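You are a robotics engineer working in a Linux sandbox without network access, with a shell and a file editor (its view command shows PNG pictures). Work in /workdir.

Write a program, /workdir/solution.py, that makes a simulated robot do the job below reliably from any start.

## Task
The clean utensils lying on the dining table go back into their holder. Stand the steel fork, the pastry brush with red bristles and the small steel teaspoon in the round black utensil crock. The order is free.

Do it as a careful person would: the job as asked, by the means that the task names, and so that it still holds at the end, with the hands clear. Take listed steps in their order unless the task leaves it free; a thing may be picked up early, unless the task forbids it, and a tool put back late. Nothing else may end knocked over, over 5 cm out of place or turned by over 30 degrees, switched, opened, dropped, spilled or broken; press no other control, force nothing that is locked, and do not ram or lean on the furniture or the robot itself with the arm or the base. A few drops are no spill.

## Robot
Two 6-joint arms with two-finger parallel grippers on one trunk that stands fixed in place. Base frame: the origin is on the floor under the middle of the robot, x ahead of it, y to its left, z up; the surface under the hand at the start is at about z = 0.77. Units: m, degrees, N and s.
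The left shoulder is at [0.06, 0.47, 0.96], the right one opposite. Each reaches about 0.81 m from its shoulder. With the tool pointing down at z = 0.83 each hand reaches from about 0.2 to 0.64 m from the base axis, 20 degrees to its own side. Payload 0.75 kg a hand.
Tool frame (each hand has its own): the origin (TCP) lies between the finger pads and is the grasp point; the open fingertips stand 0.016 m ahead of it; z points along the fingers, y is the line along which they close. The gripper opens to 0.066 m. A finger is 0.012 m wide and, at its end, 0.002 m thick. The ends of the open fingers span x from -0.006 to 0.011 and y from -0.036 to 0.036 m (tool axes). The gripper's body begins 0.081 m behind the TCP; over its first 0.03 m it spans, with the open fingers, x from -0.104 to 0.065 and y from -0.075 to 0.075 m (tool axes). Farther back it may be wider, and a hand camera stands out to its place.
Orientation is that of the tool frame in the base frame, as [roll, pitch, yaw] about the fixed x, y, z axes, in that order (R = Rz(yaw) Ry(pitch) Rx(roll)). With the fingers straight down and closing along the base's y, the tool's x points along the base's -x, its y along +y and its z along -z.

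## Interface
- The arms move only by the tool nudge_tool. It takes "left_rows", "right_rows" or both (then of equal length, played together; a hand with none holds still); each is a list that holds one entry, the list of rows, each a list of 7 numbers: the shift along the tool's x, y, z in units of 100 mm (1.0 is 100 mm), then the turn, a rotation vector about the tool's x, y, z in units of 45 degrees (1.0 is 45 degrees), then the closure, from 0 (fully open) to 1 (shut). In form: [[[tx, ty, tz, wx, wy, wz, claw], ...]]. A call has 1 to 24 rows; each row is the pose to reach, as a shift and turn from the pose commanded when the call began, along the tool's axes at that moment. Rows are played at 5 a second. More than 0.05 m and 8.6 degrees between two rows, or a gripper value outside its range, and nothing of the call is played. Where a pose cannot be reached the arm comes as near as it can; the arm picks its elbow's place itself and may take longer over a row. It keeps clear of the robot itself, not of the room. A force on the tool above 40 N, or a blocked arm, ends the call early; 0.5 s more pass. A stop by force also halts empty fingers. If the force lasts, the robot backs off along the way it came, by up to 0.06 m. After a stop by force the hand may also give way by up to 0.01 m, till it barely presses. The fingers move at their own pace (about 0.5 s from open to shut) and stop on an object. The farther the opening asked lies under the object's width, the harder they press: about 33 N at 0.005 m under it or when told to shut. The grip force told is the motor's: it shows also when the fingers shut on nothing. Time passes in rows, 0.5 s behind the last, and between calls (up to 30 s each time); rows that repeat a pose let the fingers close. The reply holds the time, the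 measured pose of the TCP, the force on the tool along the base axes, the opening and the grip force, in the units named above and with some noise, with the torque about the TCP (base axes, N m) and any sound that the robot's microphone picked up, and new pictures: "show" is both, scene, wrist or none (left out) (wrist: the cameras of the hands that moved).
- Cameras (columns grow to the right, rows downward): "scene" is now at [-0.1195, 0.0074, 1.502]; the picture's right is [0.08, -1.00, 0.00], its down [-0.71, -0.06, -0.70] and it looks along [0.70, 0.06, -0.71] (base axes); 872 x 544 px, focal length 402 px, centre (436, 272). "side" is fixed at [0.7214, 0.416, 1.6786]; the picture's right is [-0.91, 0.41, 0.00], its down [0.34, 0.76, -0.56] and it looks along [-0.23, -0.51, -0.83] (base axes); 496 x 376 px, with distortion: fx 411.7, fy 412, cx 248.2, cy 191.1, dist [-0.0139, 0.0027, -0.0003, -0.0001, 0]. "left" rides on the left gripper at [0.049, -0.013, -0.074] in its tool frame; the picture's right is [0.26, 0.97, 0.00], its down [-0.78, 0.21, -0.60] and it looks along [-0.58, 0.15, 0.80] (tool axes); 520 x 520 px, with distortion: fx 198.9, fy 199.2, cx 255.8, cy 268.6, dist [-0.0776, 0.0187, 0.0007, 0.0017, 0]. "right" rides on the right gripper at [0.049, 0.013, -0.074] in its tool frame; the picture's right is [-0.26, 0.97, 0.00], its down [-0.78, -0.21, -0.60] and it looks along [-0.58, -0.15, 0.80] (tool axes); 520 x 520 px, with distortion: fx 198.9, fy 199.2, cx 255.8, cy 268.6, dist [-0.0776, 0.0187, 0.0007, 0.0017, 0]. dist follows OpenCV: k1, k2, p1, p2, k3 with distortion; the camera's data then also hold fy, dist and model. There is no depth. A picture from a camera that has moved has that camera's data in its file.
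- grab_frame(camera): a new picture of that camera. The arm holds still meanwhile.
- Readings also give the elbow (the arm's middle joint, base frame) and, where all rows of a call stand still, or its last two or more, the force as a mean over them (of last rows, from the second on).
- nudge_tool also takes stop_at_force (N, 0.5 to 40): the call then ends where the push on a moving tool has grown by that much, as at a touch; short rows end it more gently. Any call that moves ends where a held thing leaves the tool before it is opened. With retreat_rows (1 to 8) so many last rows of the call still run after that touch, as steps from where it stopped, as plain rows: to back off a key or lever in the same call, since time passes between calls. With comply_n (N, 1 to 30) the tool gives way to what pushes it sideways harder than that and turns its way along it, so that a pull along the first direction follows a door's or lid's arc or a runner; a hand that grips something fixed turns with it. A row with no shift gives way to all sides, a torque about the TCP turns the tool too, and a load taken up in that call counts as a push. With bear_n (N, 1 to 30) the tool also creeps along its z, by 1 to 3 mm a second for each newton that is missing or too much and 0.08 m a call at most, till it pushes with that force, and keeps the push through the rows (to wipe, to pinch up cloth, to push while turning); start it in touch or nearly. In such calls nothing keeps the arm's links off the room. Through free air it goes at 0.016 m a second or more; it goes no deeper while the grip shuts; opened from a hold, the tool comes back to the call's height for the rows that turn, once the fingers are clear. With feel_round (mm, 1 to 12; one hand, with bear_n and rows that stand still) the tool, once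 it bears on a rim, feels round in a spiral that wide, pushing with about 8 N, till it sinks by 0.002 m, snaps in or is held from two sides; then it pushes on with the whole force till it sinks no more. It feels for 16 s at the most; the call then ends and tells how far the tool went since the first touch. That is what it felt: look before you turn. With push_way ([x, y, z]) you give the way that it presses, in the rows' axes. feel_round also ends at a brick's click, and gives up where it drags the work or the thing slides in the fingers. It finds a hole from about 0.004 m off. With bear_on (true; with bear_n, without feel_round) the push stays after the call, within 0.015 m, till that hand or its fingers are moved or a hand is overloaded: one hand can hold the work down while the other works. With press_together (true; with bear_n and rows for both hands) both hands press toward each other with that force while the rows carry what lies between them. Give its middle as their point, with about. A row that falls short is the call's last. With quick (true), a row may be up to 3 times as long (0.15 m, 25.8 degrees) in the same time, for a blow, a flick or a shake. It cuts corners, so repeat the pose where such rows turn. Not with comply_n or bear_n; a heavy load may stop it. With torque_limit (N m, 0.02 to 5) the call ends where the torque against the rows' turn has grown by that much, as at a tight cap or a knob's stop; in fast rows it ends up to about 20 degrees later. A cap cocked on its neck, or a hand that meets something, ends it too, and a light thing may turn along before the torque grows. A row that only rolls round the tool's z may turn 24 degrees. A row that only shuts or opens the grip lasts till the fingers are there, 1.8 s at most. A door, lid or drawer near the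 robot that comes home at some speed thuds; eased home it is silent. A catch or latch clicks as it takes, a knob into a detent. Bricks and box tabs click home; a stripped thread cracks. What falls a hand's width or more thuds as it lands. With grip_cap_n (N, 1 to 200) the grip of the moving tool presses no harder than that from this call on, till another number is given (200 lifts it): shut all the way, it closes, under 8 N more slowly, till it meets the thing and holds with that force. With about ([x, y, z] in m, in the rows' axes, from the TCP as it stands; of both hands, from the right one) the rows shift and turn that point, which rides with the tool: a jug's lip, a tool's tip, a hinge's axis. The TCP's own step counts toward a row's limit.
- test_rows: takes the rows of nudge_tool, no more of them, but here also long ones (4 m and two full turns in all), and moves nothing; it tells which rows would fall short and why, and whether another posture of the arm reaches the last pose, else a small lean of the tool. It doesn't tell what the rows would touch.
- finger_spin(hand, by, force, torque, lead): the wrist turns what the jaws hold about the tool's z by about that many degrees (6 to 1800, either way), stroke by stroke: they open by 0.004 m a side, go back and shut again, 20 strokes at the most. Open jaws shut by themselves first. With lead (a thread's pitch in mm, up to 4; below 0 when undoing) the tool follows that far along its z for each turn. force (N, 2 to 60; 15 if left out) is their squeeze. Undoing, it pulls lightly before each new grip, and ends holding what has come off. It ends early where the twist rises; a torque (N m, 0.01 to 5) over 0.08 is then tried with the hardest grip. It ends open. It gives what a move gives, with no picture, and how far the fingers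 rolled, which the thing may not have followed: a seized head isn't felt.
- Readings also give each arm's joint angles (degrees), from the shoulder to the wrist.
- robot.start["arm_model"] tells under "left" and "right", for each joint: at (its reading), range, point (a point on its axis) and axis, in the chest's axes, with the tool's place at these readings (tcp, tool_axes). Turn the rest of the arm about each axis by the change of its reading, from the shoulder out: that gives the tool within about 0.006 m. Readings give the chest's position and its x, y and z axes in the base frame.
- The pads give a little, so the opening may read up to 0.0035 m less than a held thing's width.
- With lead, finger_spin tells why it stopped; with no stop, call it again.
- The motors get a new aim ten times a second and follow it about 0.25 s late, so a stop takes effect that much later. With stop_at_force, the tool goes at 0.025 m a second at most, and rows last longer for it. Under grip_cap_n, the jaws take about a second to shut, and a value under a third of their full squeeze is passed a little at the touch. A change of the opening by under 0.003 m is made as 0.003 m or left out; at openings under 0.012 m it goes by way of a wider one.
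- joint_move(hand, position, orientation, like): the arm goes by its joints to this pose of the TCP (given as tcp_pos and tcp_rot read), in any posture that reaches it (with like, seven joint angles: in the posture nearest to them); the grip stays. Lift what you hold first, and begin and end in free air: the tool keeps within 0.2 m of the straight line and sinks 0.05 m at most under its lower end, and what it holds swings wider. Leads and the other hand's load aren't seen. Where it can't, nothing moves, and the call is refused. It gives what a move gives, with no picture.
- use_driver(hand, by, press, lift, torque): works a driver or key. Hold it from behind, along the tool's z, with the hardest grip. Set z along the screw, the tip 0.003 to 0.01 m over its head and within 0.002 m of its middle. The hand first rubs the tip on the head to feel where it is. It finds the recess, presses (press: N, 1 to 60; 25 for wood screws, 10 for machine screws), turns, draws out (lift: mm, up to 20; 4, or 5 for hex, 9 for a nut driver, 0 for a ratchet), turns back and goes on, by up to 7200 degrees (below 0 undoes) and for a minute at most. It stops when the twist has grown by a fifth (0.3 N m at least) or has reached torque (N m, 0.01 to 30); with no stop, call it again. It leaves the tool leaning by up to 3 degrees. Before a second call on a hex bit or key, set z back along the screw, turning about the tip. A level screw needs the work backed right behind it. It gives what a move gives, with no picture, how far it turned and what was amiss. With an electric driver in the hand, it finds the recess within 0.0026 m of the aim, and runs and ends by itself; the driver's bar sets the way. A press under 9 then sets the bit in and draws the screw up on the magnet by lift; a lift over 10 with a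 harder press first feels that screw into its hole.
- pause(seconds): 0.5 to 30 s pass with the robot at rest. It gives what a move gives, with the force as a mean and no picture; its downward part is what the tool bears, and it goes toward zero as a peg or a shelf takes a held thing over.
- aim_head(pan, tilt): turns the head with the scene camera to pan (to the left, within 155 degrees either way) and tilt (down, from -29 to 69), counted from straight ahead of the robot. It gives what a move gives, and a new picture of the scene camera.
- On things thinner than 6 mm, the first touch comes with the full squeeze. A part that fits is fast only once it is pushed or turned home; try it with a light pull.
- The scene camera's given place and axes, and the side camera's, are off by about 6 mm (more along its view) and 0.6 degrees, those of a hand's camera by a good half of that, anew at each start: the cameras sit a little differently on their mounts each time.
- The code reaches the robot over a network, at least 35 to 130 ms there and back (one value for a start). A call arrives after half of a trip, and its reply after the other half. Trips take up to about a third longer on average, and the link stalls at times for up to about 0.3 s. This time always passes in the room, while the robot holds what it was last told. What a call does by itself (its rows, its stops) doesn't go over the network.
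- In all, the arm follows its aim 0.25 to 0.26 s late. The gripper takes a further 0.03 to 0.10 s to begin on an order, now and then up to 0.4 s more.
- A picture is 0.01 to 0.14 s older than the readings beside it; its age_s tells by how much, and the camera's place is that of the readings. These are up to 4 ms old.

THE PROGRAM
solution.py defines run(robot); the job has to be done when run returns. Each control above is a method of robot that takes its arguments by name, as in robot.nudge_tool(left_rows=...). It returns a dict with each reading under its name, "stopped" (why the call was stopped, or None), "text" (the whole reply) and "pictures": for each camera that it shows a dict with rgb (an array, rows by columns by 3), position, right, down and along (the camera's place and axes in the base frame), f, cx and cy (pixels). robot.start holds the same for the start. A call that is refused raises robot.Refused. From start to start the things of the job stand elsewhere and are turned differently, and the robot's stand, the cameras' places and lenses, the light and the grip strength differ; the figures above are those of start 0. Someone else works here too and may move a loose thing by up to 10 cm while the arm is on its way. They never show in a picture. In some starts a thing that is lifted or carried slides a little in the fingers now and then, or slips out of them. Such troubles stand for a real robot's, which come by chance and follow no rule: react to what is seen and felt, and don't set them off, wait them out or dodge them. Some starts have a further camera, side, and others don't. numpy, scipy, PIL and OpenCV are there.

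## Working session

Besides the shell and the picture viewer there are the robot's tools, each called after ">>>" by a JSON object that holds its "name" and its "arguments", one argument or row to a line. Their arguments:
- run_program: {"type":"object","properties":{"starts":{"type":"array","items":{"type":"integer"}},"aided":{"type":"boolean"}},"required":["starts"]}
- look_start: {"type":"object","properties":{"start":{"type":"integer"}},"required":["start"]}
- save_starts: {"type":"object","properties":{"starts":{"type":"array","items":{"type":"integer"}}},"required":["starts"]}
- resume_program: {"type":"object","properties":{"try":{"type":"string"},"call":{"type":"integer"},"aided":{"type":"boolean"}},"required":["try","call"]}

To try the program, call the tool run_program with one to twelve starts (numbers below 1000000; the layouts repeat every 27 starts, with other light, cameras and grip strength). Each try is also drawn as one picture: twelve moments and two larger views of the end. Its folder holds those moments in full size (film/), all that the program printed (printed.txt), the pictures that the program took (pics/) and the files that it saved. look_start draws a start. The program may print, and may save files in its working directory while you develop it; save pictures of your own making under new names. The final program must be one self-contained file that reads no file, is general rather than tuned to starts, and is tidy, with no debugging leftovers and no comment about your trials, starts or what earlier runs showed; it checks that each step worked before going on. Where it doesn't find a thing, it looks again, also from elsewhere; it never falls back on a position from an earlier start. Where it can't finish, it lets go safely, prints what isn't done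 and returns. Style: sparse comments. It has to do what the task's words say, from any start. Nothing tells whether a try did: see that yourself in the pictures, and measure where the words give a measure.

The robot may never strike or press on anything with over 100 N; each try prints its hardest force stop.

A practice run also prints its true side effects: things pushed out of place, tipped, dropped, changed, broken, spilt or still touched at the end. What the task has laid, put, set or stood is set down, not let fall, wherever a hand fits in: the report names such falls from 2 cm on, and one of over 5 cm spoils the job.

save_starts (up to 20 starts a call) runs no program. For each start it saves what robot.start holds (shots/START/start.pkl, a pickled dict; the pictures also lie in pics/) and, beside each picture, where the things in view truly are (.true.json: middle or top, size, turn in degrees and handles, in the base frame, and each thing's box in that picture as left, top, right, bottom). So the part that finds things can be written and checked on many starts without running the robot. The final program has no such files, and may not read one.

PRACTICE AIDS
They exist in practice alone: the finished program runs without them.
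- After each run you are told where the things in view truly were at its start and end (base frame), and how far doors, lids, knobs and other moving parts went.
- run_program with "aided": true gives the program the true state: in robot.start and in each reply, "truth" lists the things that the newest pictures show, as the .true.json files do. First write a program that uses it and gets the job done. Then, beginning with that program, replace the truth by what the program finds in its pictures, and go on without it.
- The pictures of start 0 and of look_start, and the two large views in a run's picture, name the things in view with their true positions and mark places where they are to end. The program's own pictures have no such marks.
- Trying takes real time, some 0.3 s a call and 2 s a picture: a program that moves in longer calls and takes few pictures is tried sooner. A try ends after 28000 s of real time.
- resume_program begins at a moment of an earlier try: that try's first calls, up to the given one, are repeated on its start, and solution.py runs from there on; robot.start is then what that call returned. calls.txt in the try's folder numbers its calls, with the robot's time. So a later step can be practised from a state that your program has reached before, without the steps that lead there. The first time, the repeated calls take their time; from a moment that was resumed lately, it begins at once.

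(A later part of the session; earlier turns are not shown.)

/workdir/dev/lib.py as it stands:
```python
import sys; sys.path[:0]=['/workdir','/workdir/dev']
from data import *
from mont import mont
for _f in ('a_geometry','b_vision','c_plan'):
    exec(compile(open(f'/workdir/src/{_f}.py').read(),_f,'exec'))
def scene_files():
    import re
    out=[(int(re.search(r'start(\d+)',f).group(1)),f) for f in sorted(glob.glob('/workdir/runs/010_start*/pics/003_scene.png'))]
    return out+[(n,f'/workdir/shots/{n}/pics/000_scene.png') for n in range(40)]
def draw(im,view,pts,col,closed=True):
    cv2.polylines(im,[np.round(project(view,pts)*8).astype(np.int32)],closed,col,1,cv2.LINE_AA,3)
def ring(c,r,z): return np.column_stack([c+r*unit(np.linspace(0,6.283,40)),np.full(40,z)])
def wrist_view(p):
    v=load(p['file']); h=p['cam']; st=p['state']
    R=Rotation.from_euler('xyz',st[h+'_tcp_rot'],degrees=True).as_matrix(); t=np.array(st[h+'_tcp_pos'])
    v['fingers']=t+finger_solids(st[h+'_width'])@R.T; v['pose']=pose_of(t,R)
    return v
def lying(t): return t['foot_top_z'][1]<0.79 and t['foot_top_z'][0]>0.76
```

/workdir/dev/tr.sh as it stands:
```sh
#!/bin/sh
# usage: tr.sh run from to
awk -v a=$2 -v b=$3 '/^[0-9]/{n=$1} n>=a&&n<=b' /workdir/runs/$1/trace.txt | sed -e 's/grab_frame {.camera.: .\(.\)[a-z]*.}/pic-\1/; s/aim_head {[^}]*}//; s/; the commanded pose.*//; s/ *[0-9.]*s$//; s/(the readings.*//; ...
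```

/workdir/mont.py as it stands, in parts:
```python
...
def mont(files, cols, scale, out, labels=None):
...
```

```bash
cd /workdir; dev/tr.sh 016_start197 0 200 | grep -n "" | sed -n 1,175p | cut -c1-200
```

```text
1:
2:1 clear_hands>rest_at r t2 r0 [0.2732 -0.4491 1.1171] h-0 t-1.1 l0.2 F15 w0.0659 g0
3:2 clear_hands>rest_at l t4 r0 [0.2730 0.4489 1.1157] h-0 t-1.2 l0.2 F13 w0.0659 g0
4:3 survey te [0.579, 0.228, 0.772] y-16 z[0.77, 0.775]
5:# survey [ 0.699 -0.083] {te(0.581 0.222 y-15 s0.57) fo(0.461 -0.096 y97 s0.60) pa(0.556 0.072 y-94 s0.57)} 0.6786
6:# plan 8.2509 l c0.0 [0.5622 0.2268 0.7725 h-15 t5] te in45.0 b85 right None
7:4 advance>relay>pick>sight>travel l t14 r17 [0.5620 0.2276 0.8633] h-15 t5.3 l-0.1 F21 w0.0659 g0 miss [-0.1 0.7 0.7] 
8:5 advance>relay>pick>sight>look pic-l te [0.579, 0.228, 0.772] y-16 z[0.77, 0.775]
9:# sight (0.580 0.226 y-13 s0.59)
10:# refit l c0.0 [0.5618 0.2306 0.7725 h-13 t5] te in45.0 b85
11:6 advance>relay>pick>move l t17 r7 [0.5600 0.2309 0.8003] h-13 t4.8 l0.2 F6 w0.0360 g0 miss [-1.8 0.3 -2.2] 
12:7 advance>relay>pick>look_closely>look pic-l te [0.579, 0.228, 0.772] y-16 z[0.77, 0.775]
13:# closely (0.581 0.228 y-13 s0.62)
14:# refit l c0.0 [0.5618 0.2319 0.7725 h-13 t5] te in45.0 b85
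15:8 advance>relay>pick>settle>move l t18 r3 [0.5615 0.2329 0.7905] h-13 t5.1 l0.2 F6 w0.0360 g0 miss [-0.3 0.9 -0.1] 
16:9 advance>relay>pick>touch_down>move l t19 r4 [0.5608 0.2329 0.7737] h-13 t4.6 l0.3 F13 w0.0360 g0 miss [-1. 1. -1.8] 
17:10 advance>relay>pick>touch_down l t21 r3 [0.5611 0.2327 0.7735] h-13 t4.6 l0.2 F13 w0.0356 g0
18:11 advance>relay>pick>touch_down l t22 r2 [0.5610 0.2327 0.7736] h-13 t4.6 l0.2 F11 w0.0356 g0
19:12 advance>relay>pick>look_closely>look pic-l te [0.579, 0.228, 0.772] y-16 z[0.77, 0.775]
20:# closely (0.581 0.228 y-13 s0.60)
21:# touch -0.0012 0.0002 0.0011
22:13 advance>relay>pick>grip l t23 r3 [0.5594 0.2298 0.7733] h-13 t4.5 l-0.1 F10 w0.0112 g22
23:14 advance>relay>pick>move l t25 r8 [0.5595 0.2309 0.8141] h-13 t4.4 l-0.2 F9 w0.0112 g22 miss [0.2 1.1 0.8] 
24:15 advance>relay>lay_down>travel l t29 r14 [0.4974 0.1651 0.8129] h24 t4.5 l0.3 F11 w0.0112 g22
25:16 advance>relay>lay_down>travel l t32 r14 [0.4403 0.1000 0.8143] h60 t4.9 l0.1 F13 w0.0112 g22 miss [-0.1 -0.6 1.7] 
26:17 advance>relay>lay_down>touch_down>move l t35 r9 [0.4399 0.0994 0.7756] h60 t4.9 l-0.1 F5 w0.0112 g22 miss [-0.5 -1.2 0. ] 
27:18 advance>relay>lay_down>touch_down l t36 r3 [0.4402 0.0991 0.7734] h60 t4.9 l-0.3 F11 w0.0112 g22
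28:19 advance>relay>lay_down>touch_down l t37 r3 [0.4407 0.0986 0.7733] h60 t4.9 l-0.5 F12 w0.0112 g23
29:20 advance>relay>lay_down>touch_down l t38 r2 [0.4406 0.0987 0.7734] h60 t4.9 l-0.4 F13 w0.0112 g22
30:21 advance>relay>lay_down>let_go>grip l t39 r3 [0.4373 0.1008 0.7737] h60 t5.2 l0.5 F16 w0.0338 g0
31:22 advance>relay>lay_down>move l t42 r9 [0.4369 0.0990 0.8429] h60 t5.1 l0.5 F7 w0.0360 g0 miss [-0.4 -1.7 -0.8] 
32:23 clear_hands>travel l t46 r19 [0.2690 0.4498 1.1201] h0 t0.3 l-0.1 F8 w0.0360 g0 miss [-1. -0.2 0.1] 
33:24 clear_hands>rest_at l t47 r0 [0.2688 0.4498 1.1202] h0 t0.2 l-0.1 F4 w0.0360 g0
34:25 survey te [0.452, 0.116, 0.772] y56 z[0.77, 0.775]
35:# survey [ 0.6995 -0.083 ] {te(0.454 0.108 y55 s0.57) fo(0.461 -0.095 y97 s0.60) pa(0.556 0.073 y-94 s0.57)} 0.6776
36:# plan 5.7050 r c5.7 [0.4267 0.0689 0.7747 h55 t30] te in14.0 b60 None None
37:26 advance>stand>pick>sight>travel r t57 r23 [0.4253 0.0675 0.8629] h55 t29.6 l-0.1 F26 w0.0659 g0 miss [-1.5 -1.4 -1.8] 
38:27 advance>stand>pick>sight>look pic-r te [0.452, 0.116, 0.772] y56 z[0.77, 0.775]
39:# sight (0.453 0.116 y60 s0.46)
40:# refit r c5.8 [0.4284 0.0741 0.7747 h56 t30] te in14.0 b60
41:28 advance>stand>pick>move r t60 r7 [0.4281 0.0743 0.8066] h56 t30.2 l-0.0 F9 w0.0360 g0 miss [-0.3 0.2 1.9] 
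42:29 advance>stand>pick>look_closely>look pic-r te [0.452, 0.116, 0.772] y56 z[0.77, 0.775]
43:# closely (0.445 0.118 y60 s0.37)
44:# refit r c5.8 [0.4215 0.0765 0.7747 h57 t30] te in14.0 b60
45:30 advance>stand>pick>settle>move r t62 r3 [0.4210 0.0754 0.7937] h57 t30.0 l0.3 F9 w0.0360 g0 miss [-0.6 -1.1 0.9] 
46:31 advance>stand>pick>touch_down>move r t63 r4 [0.4210 0.0773 0.7769] h57 t29.7 l-0.0 F25 w0.0360 g0 miss [-0.6 0.8 -0.8] 
47:32 advance>stand>pick>touch_down r t64 r3 [0.4215 0.0781 0.7756] h57 t30.0 l-0.0 F10 w0.0360 g0
48:33 advance>stand>pick>touch_down r t65 r3 [0.4218 0.0784 0.7715] h57 t30.1 l-0.0 F13 w0.0360 g0
49:34 advance>stand>pick>touch_down r t66 r3 [0.4225 0.0792 0.7712] h57 t30.2 l0.0 F24 w0.0360 g0
50:35 advance>stand>pick>touch_down r t67 r2 [0.4227 0.0794 0.7712] h57 t30.3 l-0.1 F14 w0.0360 g0
51:36 advance>stand>pick>look_closely>look pic-r te [0.452, 0.116, 0.772] y56 z[0.77, 0.775]
52:# closely (0.442 0.123 y60 s0.33)
53:# touch 0.0031 0.0004 -0.0035
54:37 advance>stand>pick>grip r t69 r3 [0.4236 0.0781 0.7700] h57 t30.1 l-0.2 F6 w0.0108 g22
55:38 advance>stand>pick>move r t71 r8 [0.4226 0.0779 0.8053] h57 t29.5 l-0.1 F9 w0.0108 g22 miss [-1. -0.2 -4.7] 
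56:# release c5.7 [0.6484 -0.0830 0.9529 h-180 t-76] foot[-20. 0.] head[-65. 0.] te in17.1 b60
57:39 advance>stand>travel r t75 r17 [0.5220 0.0464 0.8946] h100 t13.2 l-38.5 F15 w0.0108 g22
58:40 advance>stand>travel r t79 r17 [0.6137 -0.0134 1.0196] h165 t-49.7 l-36.2 F24 w0.0108 g22
59:41 advance>stand>travel r t83 r17 [0.6566 -0.0813 1.0814] h180 t-75.4 l-0.1 F34 w0.0108 g22 miss [ 0.3 1.7 -2.1] 
60:42 advance>stand>crock_moved pic-s te [0.682, -0.096, 1.028] y10 z[0.966, 1.091]
61:# crock [ 0.6985 -0.083 ] 0.4727
62:43 advance>stand>move r t86 r11 [0.6513 -0.0823 1.0031] h-180 t-75.7 l-0.4 F8 w0.0108 g22 miss [-0.3 0.7 -2. ] 
63:44 advance>stand>look pic-r te [0.676, -0.1, 0.949] y10 z[0.886, 1.012]
64:# rim [ 0.7145 -0.062 0.937 ]
65:# release c6.2 [0.6637 -0.0673 0.9529 h-174 t-76] foot[-20. -2.] head[-65. -7.] te in17.1 b60
66:45 advance>stand>move r t89 r8 [0.6641 -0.0675 0.9670] h-174 t-76.0 l-0.1 F6 w0.0108 g22 miss [-0.6 -0.2 0.1] 
67:46 advance>stand>look pic-r te [0.69, -0.085, 0.915] y15 z[0.853, 0.978]
68:# rim [ 0.7015 -0.06 0.943 ]
69:# release c5.8 [0.6507 -0.0653 0.9529 h-174 t-76] foot[-20. -2.] head[-65. -7.] te in17.1 b60
70:47 advance>stand>settle>move r t91 r7 [0.6519 -0.0649 0.9736] h-174 t-76.0 l0.1 F28 w0.0108 g22 miss [0.2 0.3 0.7] 
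71:48 advance>stand>move r t94 r14 [0.6500 -0.0648 0.9546] h-174 t-75.8 l0.0 F6 w0.0108 g22 miss [-0.7 0.5 -1.4] 
72:49 advance>stand>debug_look>look pic-r te [0.676, -0.083, 0.902] y14 z[0.84, 0.965]
73:50 advance>stand>let_go>grip r t96 r3 [0.6498 -0.0644 0.9546] h-174 t-76.0 l0.2 F7 w0.0220 g0
74:51 advance>stand>move r t99 r13 [0.6552 -0.0668 1.0495] h-174 t-75.9 l-0.5 F9 w0.0220 g0 miss [-1. -2.1 2.2] 
75:52 clear_hands>travel r t105 r24 [0.4492 -0.2605 1.0852] h104 t-42.1 l-1.1 F16 w0.0220 g0
76:53 clear_hands>travel r t110 r24 [0.2664 -0.4497 1.1213] h-0 t0.4 l0.1 F13 w0.0220 g0 miss [-3.6 0.3 1.3] 
77:54 clear_hands>rest_at r t111 r0 [0.2681 -0.4500 1.1190] h-0 t-0.2 l-0.0 F4 w0.0220 g0
78:55 survey te [0.659, -0.076, 0.832] y0 z[0.774, 0.889]; fo [0.457, -0.088, 0.772] y97 z[0.77, 0.775]
79:# survey [ 0.6985 -0.083 ] {fo(0.461 -0.095 y97 s0.60) pa(0.556 0.073 y-95 s0.57)} 0.6748
80:# plan 1.4222 r c1.4 [0.4693 -0.1618 0.7747 h-83 t-30] fo in20.0 b-60 None None
81:56 advance>stand>pick>sight>travel r t119 r19 [0.4723 -0.1619 0.8665] h-83 t-30.0 l0.5 F11 w0.0659 g0 miss [ 2.9 -0.1 1.7] 
82:57 advance>stand>pick>sight>look pic-r te [0.659, -0.076, 0.832] y0 z[0.774, 0.889]; fo [0.457, -0.088, 0.772] y97 z[0.77, 0.775]
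83:# sight (0.448 -0.096 y101 s0.52)
84:# refit r c1.6 [0.4605 -0.1622 0.7747 h-82 t-30] fo in20.0 b-60
85:58 advance>stand>pick>move r t122 r8 [0.4582 -0.1626 0.8058] h-82 t-29.8 l-0.3 F7 w0.0356 g0 miss [-2.3 -0.4 1. ] 
86:59 advance>stand>pick>look_closely>look pic-r te [0.659, -0.076, 0.832] y0 z[0.774, 0.889]; fo [0.457, -0.088, 0.772] y97 z[0.77, 0.775]
87:# closely (0.442 -0.089 y102 s0.49)
88:# refit r c1.6 [0.4560 -0.1550 0.7747 h-81 t-30] fo in20.0 b-60
89:60 advance>stand>pick>settle>move r t123 r3 [0.4555 -0.1551 0.7921] h-81 t-30.1 l0.2 F12 w0.0356 g0 miss [-0.6 -0.1 -0.6] 
90:61 advance>stand>pick>touch_down>move r t125 r4 [0.4550 -0.1551 0.7784] h-81 t-30.0 l-0.1 F10 w0.0356 g0 miss [-1.1 -0.1 0.6] 
91:62 advance>stand>pick>touch_down r t126 r3 [0.4552 -0.1549 0.7737] h-81 t-30.1 l0.0 F8 w0.0356 g0
92:63 advance>stand>pick>touch_down r t127 r3 [0.4544 -0.1549 0.7692] h-81 t-30.1 l-0.3 F13 w0.0356 g0
93:64 advance>stand>pick>touch_down r t128 r3 [0.4543 -0.1545 0.7650] h-81 t-30.0 l-0.3 F15 w0.0356 g0
94:65 advance>stand>pick>touch_down r t129 r3 [0.4550 -0.1542 0.7638] h-81 t-30.2 l-0.1 F18 w0.0349 g0
95:66 advance>stand>pick>touch_down r t130 r2 [0.4550 -0.1540 0.7638] h-81 t-30.2 l-0.1 F9 w0.0353 g0
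96:67 advance>stand>pick>look_closely>look pic-r te [0.659, -0.076, 0.832] y0 z[0.774, 0.889]; fo [0.457, -0.088, 0.772] y97 z[0.77, 0.775]
97:# closely (0.440 -0.087 y102 s0.53)
98:# touch -0.0018 -0.0001 -0.0109
99:68 advance>stand>pick>grip r t132 r3 [0.4557 -0.1549 0.7640] h-81 t-30.3 l0.0 F8 w0.0112 g22
100:69 advance>stand>pick>move r t134 r7 [0.4535 -0.1551 0.8009] h-81 t-30.2 l-0.4 F9 w0.0112 g22 miss [-2.2 -0.1 -3.1] 
101:# release c1.0 [0.6921 -0.1461 0.9521 h60 t75] foot[ 15. -27.] head[ -7. -65.] fo in18.2 b-60
102:70 advance>stand>travel r t139 r19 [0.5486 -0.1406 0.9326] h-34 t-13.8 l43.4 F8 w0.0112 g22
103:71 advance>stand>travel r t143 r19 [0.6053 -0.1552 1.0916] h44 t56.9 l33.8 F7 w0.0112 g22
104:72 advance>stand>travel r t147 r19 [0.6859 -0.1347 1.1251] h60 t73.9 l0.2 F34 w0.0112 g22 miss [-0.4 0.6 -6.1] 
105:73 advance>stand>crock_moved pic-s te [0.659, -0.076, 0.832] y0 z[0.774, 0.889]; fo [0.712, -0.115, 1.088] y62 z[1.016, 1.16]
106:# crock [ 0.6985 -0.083 ] 0.6756
107:74 advance>stand>move r t151 r14 [0.6909 -0.1429 1.0243] h60 t74.8 l0.3 F8 w0.0112 g22 miss [ 1.1 -1.1 0.6] 
108:75 advance>stand>look pic-r te [0.659, -0.076, 0.832] y0 z[0.774, 0.889]; fo [0.73, -0.117, 0.997] y60 z[0.938, 1.055]
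109:# rim None
110:76 advance>stand>crock_moved pic-s te [0.659, -0.076, 0.832] y0 z[0.774, 0.889]; fo [0.73, -0.117, 0.997] y60 z[0.938, 1.055]
111:# crock [ 0.6985 -0.083 ] 0.6740
112:77 advance>stand>move r t154 r11 [0.6901 -0.1461 0.9757] h60 t74.8 l0.1 F7 w0.0112 g22 miss [-1.2 -1.4 0.4] 
113:78 advance>stand>look pic-r te [0.659, -0.076, 0.832] y0 z[0.774, 0.889]; fo [0.739, -0.113, 0.964] y58 z[0.929, 0.999]
114:# rim None
115:79 advance>stand>move r t156 r7 [0.6925 -0.1470 0.9505] h60 t74.6 l0.3 F8 w0.0112 g21 miss [ 0.4 -0.9 -1.6] 
116:80 advance>stand>debug_look>look pic-r te [0.659, -0.076, 0.832] y0 z[0.774, 0.889]; fo [0.745, -0.112, 0.951] y57 z[0.929, 0.972]
117:81 advance>stand>let_go>grip r t158 r3 [0.6923 -0.1472 0.9475] h60 t74.2 l0.2 F12 w0.0220 g0
118:82 advance>stand>move r t161 r16 [0.6896 -0.1381 1.0765] h60 t74.6 l0.2 F10 w0.0220 g0 miss [ 1.6 0.5 -1. ] 
119:83 clear_hands>travel r t166 r22 [0.2690 -0.4497 1.1198] h0 t0.4 l0.2 F15 w0.0220 g0 miss [-1. 0.3 -0.2] 
120:84 clear_hands>rest_at r t167 r0 [0.2686 -0.4499 1.1198] h0 t0.3 l0.3 F4 w0.0220 g0
121:85 survey te [0.659, -0.076, 0.832] y0 z[0.774, 0.889]; pa [0.551, 0.075, 0.776] y-96 z[0.77, 0.781]
122:# survey [ 0.6995 -0.083 ] {pa(0.555 0.072 y-95 s0.57)} 0.6662
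123:# plan 2.5235 l c2.5 [0.5612 0.1378 0.7735 h-95 t15] pa in35.0 b75 None None
124:86 advance>stand>pick>sight>travel l t177 r22 [0.5605 0.1380 0.8640] h-95 t15.0 l-0.1 F29 w0.0659 g0 miss [-0.8 0.1 0.5] 
125:87 advance>stand>pick>sight>look pic-l te [0.659, -0.076, 0.832] y0 z[0.774, 0.889]; pa [0.551, 0.075, 0.776] y-96 z[0.77, 0.781]
126:# sight (0.553 0.067 y-93 s0.60)
127:# refit l c2.4 [0.5566 0.1329 0.7735 h-93 t15] pa in35.0 b75
128:88 advance>stand>pick>move l t180 r10 [0.5572 0.1336 0.8043] h-93 t14.9 l-0.1 F5 w0.0439 g0 miss [0.6 0.7 0.8] 
129:89 advance>stand>pick>look_closely>look pic-l te [0.659, -0.076, 0.832] y0 z[0.774, 0.889]; pa [0.551, 0.075, 0.776] y-96 z[0.77, 0.781]
130:# closely (0.554 0.064 y-93 s0.51)
131:# refit l c2.5 [0.5569 0.1298 0.7735 h-93 t15] pa in35.0 b75
132:90 advance>stand>pick>settle>move l t182 r3 [0.5567 0.1316 0.7917] h-93 t14.9 l-0.2 F7 w0.0439 g0 miss [-0.2 1.8 0.2] 
133:91 advance>stand>pick>touch_down>move l t183 r4 [0.5574 0.1307 0.7773] h-93 t15.0 l0.4 F8 w0.0439 g0 miss [0.6 0.9 0.8] 
134:92 advance>stand>pick>touch_down l t184 r3 [0.5573 0.1311 0.7762] h-93 t15.0 l0.4 F15 w0.0446 g2
135:93 advance>stand>pick>touch_down l t185 r2 [0.5567 0.1312 0.7762] h-93 t15.1 l0.3 F26 w0.0436 g0
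136:94 advance>stand>pick>look_closely>look pic-l te [0.659, -0.076, 0.832] y0 z[0.774, 0.889]; pa [0.551, 0.075, 0.776] y-96 z[0.77, 0.781]
137:# closely (0.554 0.067 y-93 s0.37)
138:# touch 0.0013 0.0003 0.0027
139:95 advance>stand>pick>grip l t187 r3 [0.5528 0.1314 0.7756] h-93 t15.0 l-0.6 F11 w0.0166 g22
140:96 advance>stand>pick>move l t189 r8 [0.5519 0.1295 0.8140] h-93 t14.9 l-0.4 F9 w0.0162 g22 miss [-0.9 -1.9 -1.6] 
141:# release c2.2 [0.6553 -0.0349 0.9573 h156 t-90] foot[-4. 30.] head[-44. 48.] pa in36.3 b75
142:97 advance>stand>travel l t194 r19 [0.6180 0.1589 0.9505] h-133 t-30.6 l31.6 F20 w0.0162 g22
143:98 advance>stand>travel l t198 r19 [0.5816 0.0890 1.1437] h169 t-80.9 l15.0 F18 w0.0162 g22
144:99 advance>stand>travel l t202 r19 [0.6423 -0.0345 1.1391] h155 t-90.2 l0.1 F20 w0.0162 g22 miss [-1.9 -1.2 0.2] 
145:100 advance>stand>crock_moved pic-s te [0.659, -0.076, 0.832] y0 z[0.774, 0.889]; pa [0.655, -0.039, 1.084] y-12 z[0.981, 1.186]
146:# crock [ 0.699 -0.084] 0.6172
147:101 advance>stand>move l t206 r14 [0.6556 -0.0396 1.0263] h156 t-89.5 l-0.2 F5 w0.0162 g22 miss [-0.4 0.1 -3.7] 
148:102 advance>stand>look pic-l te [0.659, -0.076, 0.832] y0 z[0.774, 0.889]; pa [0.668, -0.044, 0.972] y-10 z[0.87, 1.074]
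149:# rim None
150:103 advance>stand>crock_moved pic-s te [0.659, -0.076, 0.832] y0 z[0.774, 0.889]; pa [0.668, -0.044, 0.972] y-10 z[0.869, 1.074]
151:# crock [ 0.7015 -0.0845] 0.4946
152:104 advance>stand>move l t209 r8 [0.6560 -0.0371 0.9802] h156 t-90.0 l0.0 F5 w0.0162 g22 miss [ 0.4 -0.7 -0.7] 
153:105 advance>stand>look pic-l te [0.659, -0.076, 0.832] y0 z[0.774, 0.889]; pa [0.668, -0.043, 0.927] y-12 z[0.825, 1.029]
154:# rim None
155:106 advance>stand>move l t211 r7 [0.6544 -0.0337 0.9574] h156 t-89.7 l0.2 F6 w0.0162 g21 miss [-0.9 1.2 0.1] 
156:107 advance>stand>debug_look>look pic-l te [0.659, -0.076, 0.832] y0 z[0.774, 0.889]; pa [0.667, -0.04, 0.904] y-13 z[0.802, 1.006]
157:108 advance>stand>let_go>grip l t212 r3 [0.6548 -0.0331 0.9552] h156 t-89.6 l0.2 F11 w0.0274 g0
158:109 advance>stand>move l t218 r23 [0.6539 -0.0440 1.0897] h156 t-90.1 l0.2 F7 w0.0274 g0 miss [-1.6 -1.6 5.3] 
159:110 clear_hands>travel l t223 r22 [0.6254 0.3209 1.1514] h-98 t-22.9 l53.8 F23 w0.0274 g0
160:111 clear_hands>travel l t228 r22 [0.2662 0.4508 1.1185] h0 t-0.4 l0.1 F12 w0.0274 g0 miss [-3.8 0.8 -1.5] 
161:112 clear_hands>rest_at l t228 r0 [0.2668 0.4503 1.1172] h0 t-0.6 l0.1 F11 w0.0274 g0
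162:113 survey te [0.659, -0.076, 0.832] y0 z[0.774, 0.889]; pa [0.665, -0.037, 0.876] y-15 z[0.774, 0.977]
163:# survey [ 0.698 -0.0825] {} 0.6339
```

View /workdir/runs/016_start197/film.png

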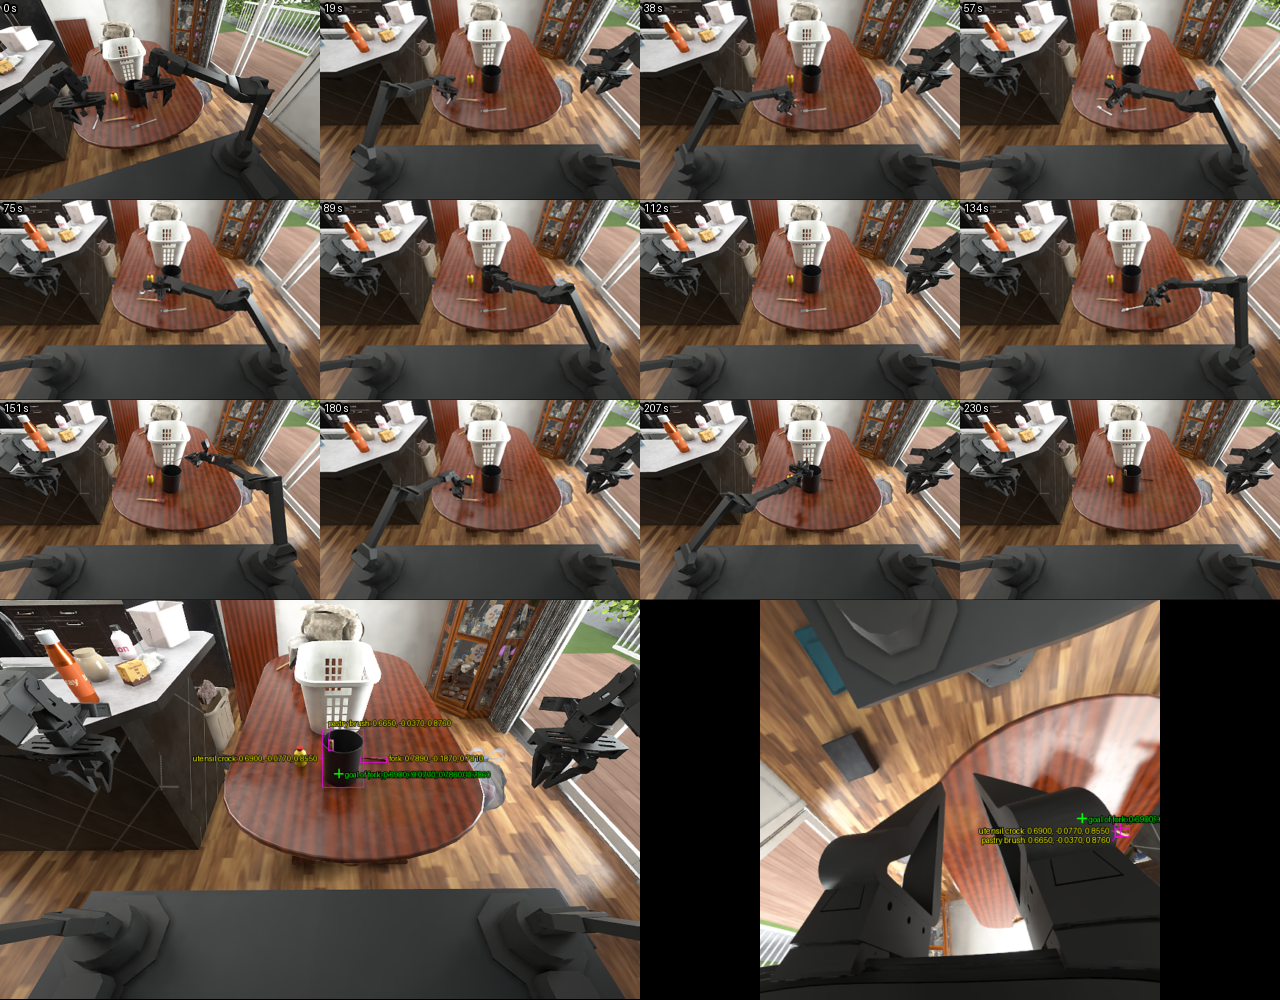

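```bash
cd /workdir; python3 dev/held.py runs/016_*; ls runs/016_start197/pics | tr '\n' ' '; cat mont.py dev/data.py
```

```text
start197 te b  60 slant  -16 true(sign by b)  -19 mid plan 0.039 true 0.015 lat err 0.005 foot z plan 0.846 true 0.840 rims 2 z0.943 wrist-true [12. 17.] scene-true [10. -6.]
start197 fo b -60 slant   15 true(sign by b)   77 mid plan 0.040 true 0.003 lat err 0.039 foot z plan 0.794 true 0.929 rims 0 z0.940 wrist-true [ 9. -6.] scene-true [ 9. -6.]
start197 pa b  75 slant  -15 true(sign by b)  -15 mid plan 0.044 true 0.036 lat err 0.002 foot z plan 0.793 true 0.802 rims 0 z0.940 wrist-true [10. -6.] scene-true [10. -6.]
start201 te b  65 slant   16 true(sign by b)  -16 mid plan 0.028 true 0.034 lat err 0.000 foot z plan 0.814 true 0.816 rims 1 z0.936 wrist-true [ 2. -3.] scene-true [-2.  2.]
start201 fo b -75 slant   15 true(sign by b)   18 mid plan 0.041 true 0.039 lat err 0.001 foot z plan 0.806 true 0.803 rims 0 z0.940 wrist-true [-1.  2.] scene-true [-1.  2.]
start201 pa b -60 slant   15 true(sign by b)   15 mid plan 0.043 true 0.042 lat err -0.001 foot z plan 0.784 true 0.787 rims 1 z0.933 wrist-true [ 3. -6.] scene-true [-1.  2.]
start204 te b  54 slant   16 true(sign by b)   14 mid plan 0.038 true 0.048 lat err -0.001 foot z plan 0.808 true 0.815 rims 1 z0.938 wrist-true [-1.  2.] scene-true [-7.  6.]
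start204 fo b -75 slant  -15 true(sign by b)  -15 mid plan 0.039 true 0.041 lat err -0.001 foot z plan 0.801 true 0.802 rims 1 z0.940 wrist-true [ 1. -1.] scene-true [-7.  6.]
start204 pa b -70 slant  -15 true(sign by b)  -15 mid plan 0.042 true 0.038 lat err -0.001 foot z plan 0.790 true 0.792 rims 1 z0.942 wrist-true [-1.  2.] scene-true [-6.  6.]
start206 fo b -70 slant  -15 true(sign by b)  -15 mid plan 0.039 true 0.037 lat err 0.002 foot z plan 0.780 true 0.789 rims 1 z0.935 wrist-true [ -0. -11.] scene-true [ 8. -7.]
start206 pa b  65 slant  -14 true(sign by b)  -20 mid plan 0.044 true 0.021 lat err -0.004 foot z plan 0.780 true 0.778 rims 2 z0.932 wrist-true [ 17. -22.] scene-true [ 7. -7.]
start207 te b -59 slant  -16 true(sign by b)  -15 mid plan 0.036 true 0.045 lat err 0.001 foot z plan 0.815 true 0.806 rims 1 z0.950 wrist-true [3. 9.] scene-true [-8. -4.]
start207 fo b -70 slant  -15 true(sign by b)  -19 mid plan 0.039 true 0.044 lat err 0.002 foot z plan 0.809 true 0.815 rims 1 z0.944 wrist-true [-1. 10.] scene-true [-10.  -2.]
start207 pa b -65 slant   15 true(sign by b)   15 mid plan 0.042 true 0.053 lat err 0.005 foot z plan 0.778 true 0.781 rims 0 z0.940 wrist-true [-2. -2.] scene-true [-2. -2.]
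start208 te b -55 slant  -16 true(sign by b)  -17 mid plan 0.036 true 0.042 lat err 0.006 foot z plan 0.792 true 0.793 rims 1 z0.940 wrist-true [-0.  6.] scene-true [-0.  5.]
start208 fo b  69 slant  -15 true(sign by b)  -10 mid plan 0.039 true 0.036 lat err 0.004 foot z plan 0.808 true 0.812 rims 1 z0.952 wrist-true [15. -2.] scene-true [-1.  5.]
start208 pa b -65 slant  -15 true(sign by b)  -19 mid plan 0.042 true 0.047 lat err -0.015 foot z plan 0.788 true 0.798 rims 2 z0.938 wrist-true [20. -7.] scene-true [ 14. -11.]
start213 te b  64 slant  -16 true(sign by b)  -19 mid plan 0.038 true 0.014 lat err -0.005 foot z plan 0.844 true 0.841 rims 2 z0.938 wrist-true [-1. 22.] scene-true [-5. -2.]
start213 pa b -59 slant   15 true(sign by b)   23 mid plan 0.043 true 0.038 lat err 0.005 foot z plan 0.791 true 0.802 rims 1 z0.940 wrist-true [ 4. -4.] scene-true [-5. -2.]
start216 te b  54 slant  -16 true(sign by b)  -17 mid plan 0.039 true 0.036 lat err -0.003 foot z plan 0.835 true 0.841 rims 2 z0.940 wrist-true [-4. 14.] scene-true [17.  8.]
start216 fo b -64 slant   15 true(sign by b)   22 mid plan 0.039 true 0.022 lat err -0.016 foot z plan 0.801 true 0.799 rims 0 z0.940 wrist-true [17.  8.] scene-true [17.  8.]
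start216 pa b -65 slant   15 true(sign by b)   15 mid plan 0.041 true 0.036 lat err 0.014 foot z plan 0.791 true 0.790 rims 0 z0.940 wrist-true [17.  9.] scene-true [17.  9.]
000_left.json 000_left.png 000_right.json 000_right.png 000_scene.json 000_scene.png 000_side.json 000_side.png 003_scene.json 003_scene.png 006_left.json 006_left.png 008_left.json 008_left.png 014_left.json 014_left.png 031_scene.json 031_scene.png 034_right.json 034_right.png 036_right.json 036_right.png 044_right.json 044_right.png 053_scene.json 053_scene.png 055_right.json 055_right.png 058_right.json 058_right.png 062_right.json 062_right.png 070_scene.json 070_scene.png 073_right.json 073_right.png 075_right.json 075_right.png 084_right.json 084_right.png 092_scene.json 092_scene.png 094_right.json 094_right.png 095_scene.json 095_scene.png 097_right.json 097_right.png 099_right.json 099_right.png 105_scene.json 105_scene.png 107_left.json 107_left.png 110_left.json 110_left.png 115_left.json 115_left.png 122_scene.json 122_scene.png 124_left.json 124_left.png 125_scene.json 125_scene.png 127_left.json 127_left.png 129_left.json 129_left.png 136_scene.json 136_scene.png import sys, cv2, numpy as np
def mont(files, cols, scale, out, labels=None):
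    ims=[]
    for k,f in enumerate(files):
        im=cv2.imread(f) if isinstance(f,str) else f
        im=cv2.resize(im,None,fx=scale,fy=scale,interpolation=cv2.INTER_AREA if scale<1 else cv2.INTER_CUBIC)
        if labels: cv2.putText(im,str(labels[k]),(5,20),0,0.6,(0,255,0),2)
        ims.append(im)
    h=max(i.shape[0] for i in ims); w=max(i.shape[1] for i in ims)
    rows=(len(ims)+cols-1)//cols
    M=np.zeros((rows*h,cols*w,3),np.uint8)
    for k,im in enumerate(ims):
        M[k//cols*h:k//cols*h+im.shape[0],k%cols*w:k%cols*w+im.shape[1]]=im
    cv2.imwrite(out,M)
import json, glob, pickle, cv2, numpy as np
def load(f):
    c = json.load(open(f[:-4] + ".json"))
    c = {k: (np.array(v) if isinstance(v, list) else v) for k, v in c.items()}
    c["rgb"] = cv2.imread(f)[..., ::-1].copy()
    return c
def layout(n):
    T = {}
    for f in glob.glob(f'/workdir/shots/{n % 27}/pics/*.true.json'):
        for t in json.load(open(f))['things']: T[t['name']] = t
    return T
def run_pictures(run):
    """(log entry, file, last truth dict) for each picture the program took."""
    import os
    L = pickle.load(open(run + '/log.pkl', 'rb'))
    files = sorted(f for f in glob.glob(run + '/pics/*.png') if not os.path.basename(f).startswith('000'))
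    shots = [e for e in L if e['name'] in ('grab_frame', 'aim_head')]
    out = []
    for e, f in zip(shots, files):
        cam = e['kw'].get('camera', 'scene')
        assert f.endswith(cam + '.png'), (f, cam)
        T = e['reply'].get('truth') or []
        T = T['things'] if isinstance(T, dict) else T
        prev = [x for x in L[:e['n']] if 'left_tcp_pos' in x['reply']]
        out.append(dict(e, file=f, cam=cam, truth={t['name']: t for t in T}, state=prev[-1]['reply'] if prev else None))
    return out
```

```bash
cd /workdir; python3 -c "
from mont import mont
import cv2
p='runs/016_start197/pics/'
a=cv2.imread(p+'092_scene.png')[0:260,330:590]; b=cv2.imread(p+'095_scene.png')[0:260,330:590]
up=lambda x: cv2.resize(x,None,fx=2,fy=2,interpolation=cv2.INTER_CUBIC)
mont([p+'084_right.png',p+'094_right.png',p+'097_right.png',up(a),up(b),p+'127_left.png'],3,1,'tmp/m.png')
"
```

```text
(no output)
```

View /workdir/tmp/m.png

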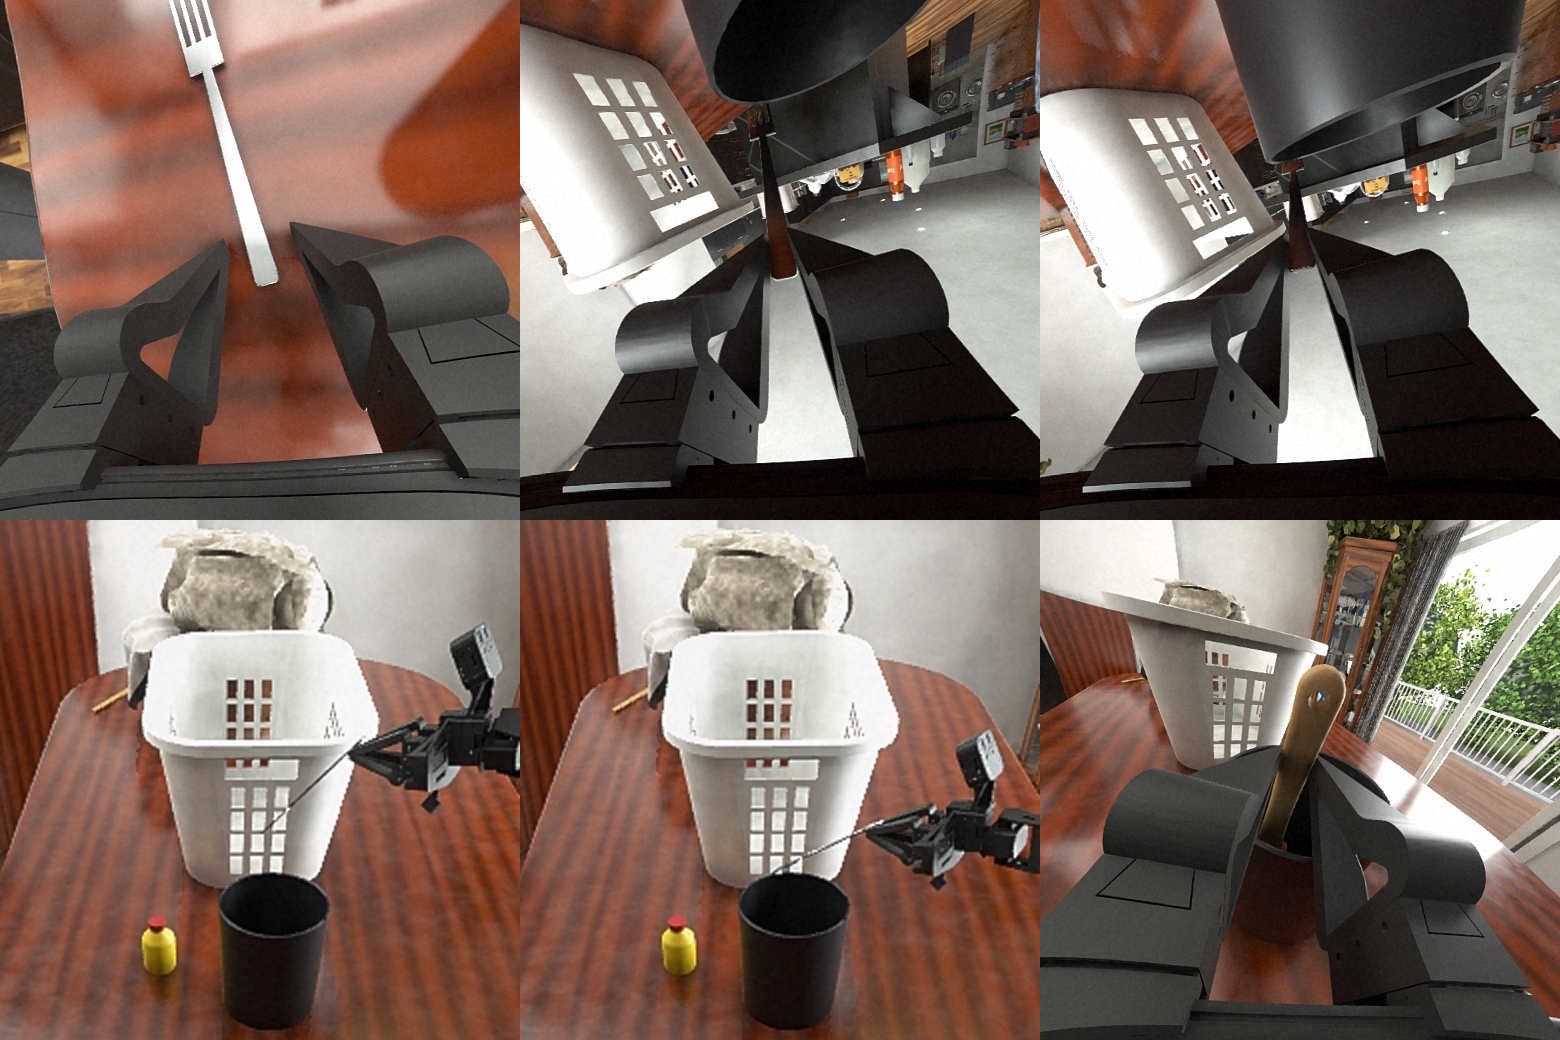

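```bash
cd /workdir; dev/tr.sh 016_start213 0 300 | grep -v "touch_down [lr]" | awk '/plan/{c++} c>=4 && c<=5' | head -60
```

```text
# plan -0.3345 left [0.6629 0.1217 0.7753 h-60 t38] [ 0.0504 -0.011 ] [-0.0563 0.0702]
69 advance>rake>sight>travel l t157 r24 [0.6619 0.1232 0.8638] h-60 t37.6 l-0.1 F33 w0.0659 g0 miss [-1. 1.5 -1.5] 
70 advance>rake>sight>look pic-l te [0.698, -0.203, 0.833] y53 z[0.774, 0.893]; fo [0.649, 0.084, 0.772] y73 z[0.77, 0.775]
# sight (0.663 0.058 y78 s0.52)
71 advance>rake>move l t161 r10 [0.6731 0.1077 0.8272] h-60 t39.4 l1.2 F27 w0.0359 g0 stopped in row 10 (left hand): the force on the tool passed its limit at 40 N 
72 advance>rake>move l t163 r4 [0.6755 0.1067 0.8281] h-60 t40.1 l1.5 F24 w0.0359 g0 stopped in row 4 (left hand): the force on the tool passed its limit at 40 N 
73 advance>rake>move l t165 r6 [0.6744 0.1059 0.8275] h-60 t40.1 l1.3 F39 w0.0359 g0 miss [ 4.7 -3.9 27.2] 
74 advance>rake>look_closely>look pic-l te [0.698, -0.203, 0.833] y53 z[0.774, 0.893]; fo [0.649, 0.084, 0.772] y73 z[0.77, 0.775]
# closely (0.662 0.055 y78 s0.50)
75 advance>rake>grip l t167 r3 [0.6745 0.1059 0.8288] h-60 t40.2 l1.4 F13 w0.0000 g21
76 advance>rake>settle>move l t168 r5 [0.6756 0.1047 0.8229] h-59 t40.5 l1.4 F32 w0.0000 g20 miss [ 7.1 -2.3 29.6] 
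77 advance>rake>settle>move l t171 r6 [0.6717 0.1045 0.8237] h-60 t39.7 l0.9 F23 w0.0000 g0 stopped in row 6 (left hand): the force on the tool passed its limit at 40 N 
78 advance>rake>settle>move l t173 r8 [0.6751 0.1030 0.8333] h-60 t40.6 l1.6 F25 w0.0000 g0 stopped in row 6 (left hand): the force on the tool passed its limit at 40 N 
79 advance>rake>settle>move l t175 r18 [0.6707 0.1046 0.8209] h-60 t39.5 l0.8 F23 w0.0000 g0 stopped in row 12 (left hand): the force on the tool passed its limit at 40 N 
80 advance>rake>settle>move l t178 r18 [0.6738 0.1031 0.8296] h-60 t40.3 l1.4 F24 w0.0000 g0 stopped in row 12 (left hand): the force on the tool passed its limit at 40 N 
81 clear_hands>grip l t180 r3 [0.6740 0.1030 0.8301] h-60 t40.3 l1.4 F12 w0.0300 g0
82 clear_hands>move l t182 r8 [0.6676 0.1038 0.8893] h-60 t40.9 l1.4 F20 w0.0300 g0 miss [-2.2 -1.2 9.2] 
83 clear_hands>travel l t187 r23 [0.2664 0.4513 1.1188] h-0 t0.1 l-0.8 F9 w0.0300 g0 miss [-3.6 1.3 -1.2] 
84 clear_hands>rest_at l t188 r0 [0.2681 0.4507 1.1169] h0 t-0.4 l-0.3 F13 w0.0300 g0
85 survey te [0.698, -0.203, 0.833] y53 z[0.774, 0.893]; fo [0.649, 0.084, 0.772] y73 z[0.77, 0.775]
# survey [ 0.7065 -0.171 ] {fo(0.637 0.079 y74 s0.56) pa(0.483 0.117 y-4 s0.57)} 0.6317
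# plan -0.1725 left [0.6489 0.0995 0.7753 h-60 t38] [ 0.0252 -0.0038] [-0.0563 0.0702]
86 advance>rake>sight>travel l t197 r23 [0.6453 0.0978 0.8556] h-60 t36.7 l-0.3 F32 w0.0659 g0 miss [-3.6 -1.7 -9.7] 
87 advance>rake>sight>look pic-l te [0.698, -0.203, 0.833] y53 z[0.774, 0.893]; fo [0.649, 0.084, 0.772] y73 z[0.77, 0.775]
# sight (0.660 0.054 y78 s0.51)
88 advance>rake>move l t200 r9 [0.6571 0.0820 0.8354] h-60 t38.4 l0.5 F27 w0.0359 g0 stopped in row 8 (left hand): the force on the tool passed its limit at 40 N 
89 advance>rake>move l t202 r7 [0.6580 0.0809 0.8189] h-60 t39.1 l0.5 F34 w0.0359 g0 miss [ 1.6 -1.4 18.7] 
90 advance>rake>look_closely>look pic-l te [0.698, -0.203, 0.833] y53 z[0.774, 0.893]; fo [0.649, 0.084, 0.772] y73 z[0.77, 0.775]
# closely (0.661 0.056 y78 s0.49)
91 advance>rake>grip l t204 r3 [0.6582 0.0808 0.8202] h-60 t39.1 l0.6 F16 w0.0000 g20
92 advance>rake>settle>move l t206 r5 [0.6657 0.0803 0.8337] h-60 t41.0 l2.0 F17 w0.0000 g0 stopped in row 5 (left hand): the force on the tool passed its limit at 40 N 
93 advance>rake>settle>move l t209 r10 [0.6620 0.0818 0.8202] h-60 t40.0 l1.1 F17 w0.0000 g0 stopped in row 10 (left hand): the force on the tool passed its limit at 40 N 
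94 advance>rake>settle>move l t211 r10 [0.6657 0.0805 0.8325] h-60 t40.9 l1.7 F14 w0.0000 g0 stopped in row 7 (left hand): the force on the tool passed its limit at 40 N 
95 advance>rake>settle>move l t214 r14 [0.6622 0.0841 0.8157] h-59 t39.5 l1.0 F3 w0.0000 g0
96 advance>rake>settle>move l t217 r14 [0.6609 0.0842 0.8120] h-60 t39.4 l0.8 F2 w0.0000 g0 stopped in row 11 (left hand): the force on the tool passed its limit at 40 N 
97 clear_hands>grip l t219 r3 [0.6610 0.0842 0.8124] h-59 t39.4 l0.9 F13 w0.0300 g0
98 clear_hands>move l t221 r8 [0.6618 0.0838 0.8755] h-59 t40.6 l1.4 F22 w0.0300 g0 miss [ 2. -1.1 13.1] 
99 clear_hands>travel l t224 r13 [0.4854 0.2500 0.9872] h-32 t22.7 l0.8 F15 w0.0300 g0
100 clear_hands>travel l t227 r13 [0.2678 0.4507 1.1181] h-0 t0.4 l-0.9 F8 w0.0300 g0 miss [-2.2 0.7 -1.9] 
101 clear_hands>rest_at l t228 r0 [0.2683 0.4502 1.1171] h-0 t-0.4 l-0.0 F14 w0.0300 g0
102 survey te [0.698, -0.203, 0.833] y53 z[0.774, 0.893]; fo [0.649, 0.084, 0.772] y73 z[0.77, 0.775]
# survey [ 0.7065 -0.171 ] {fo(0.637 0.079 y74 s0.56) pa(0.483 0.117 y-4 s0.57)} 0.6332
```

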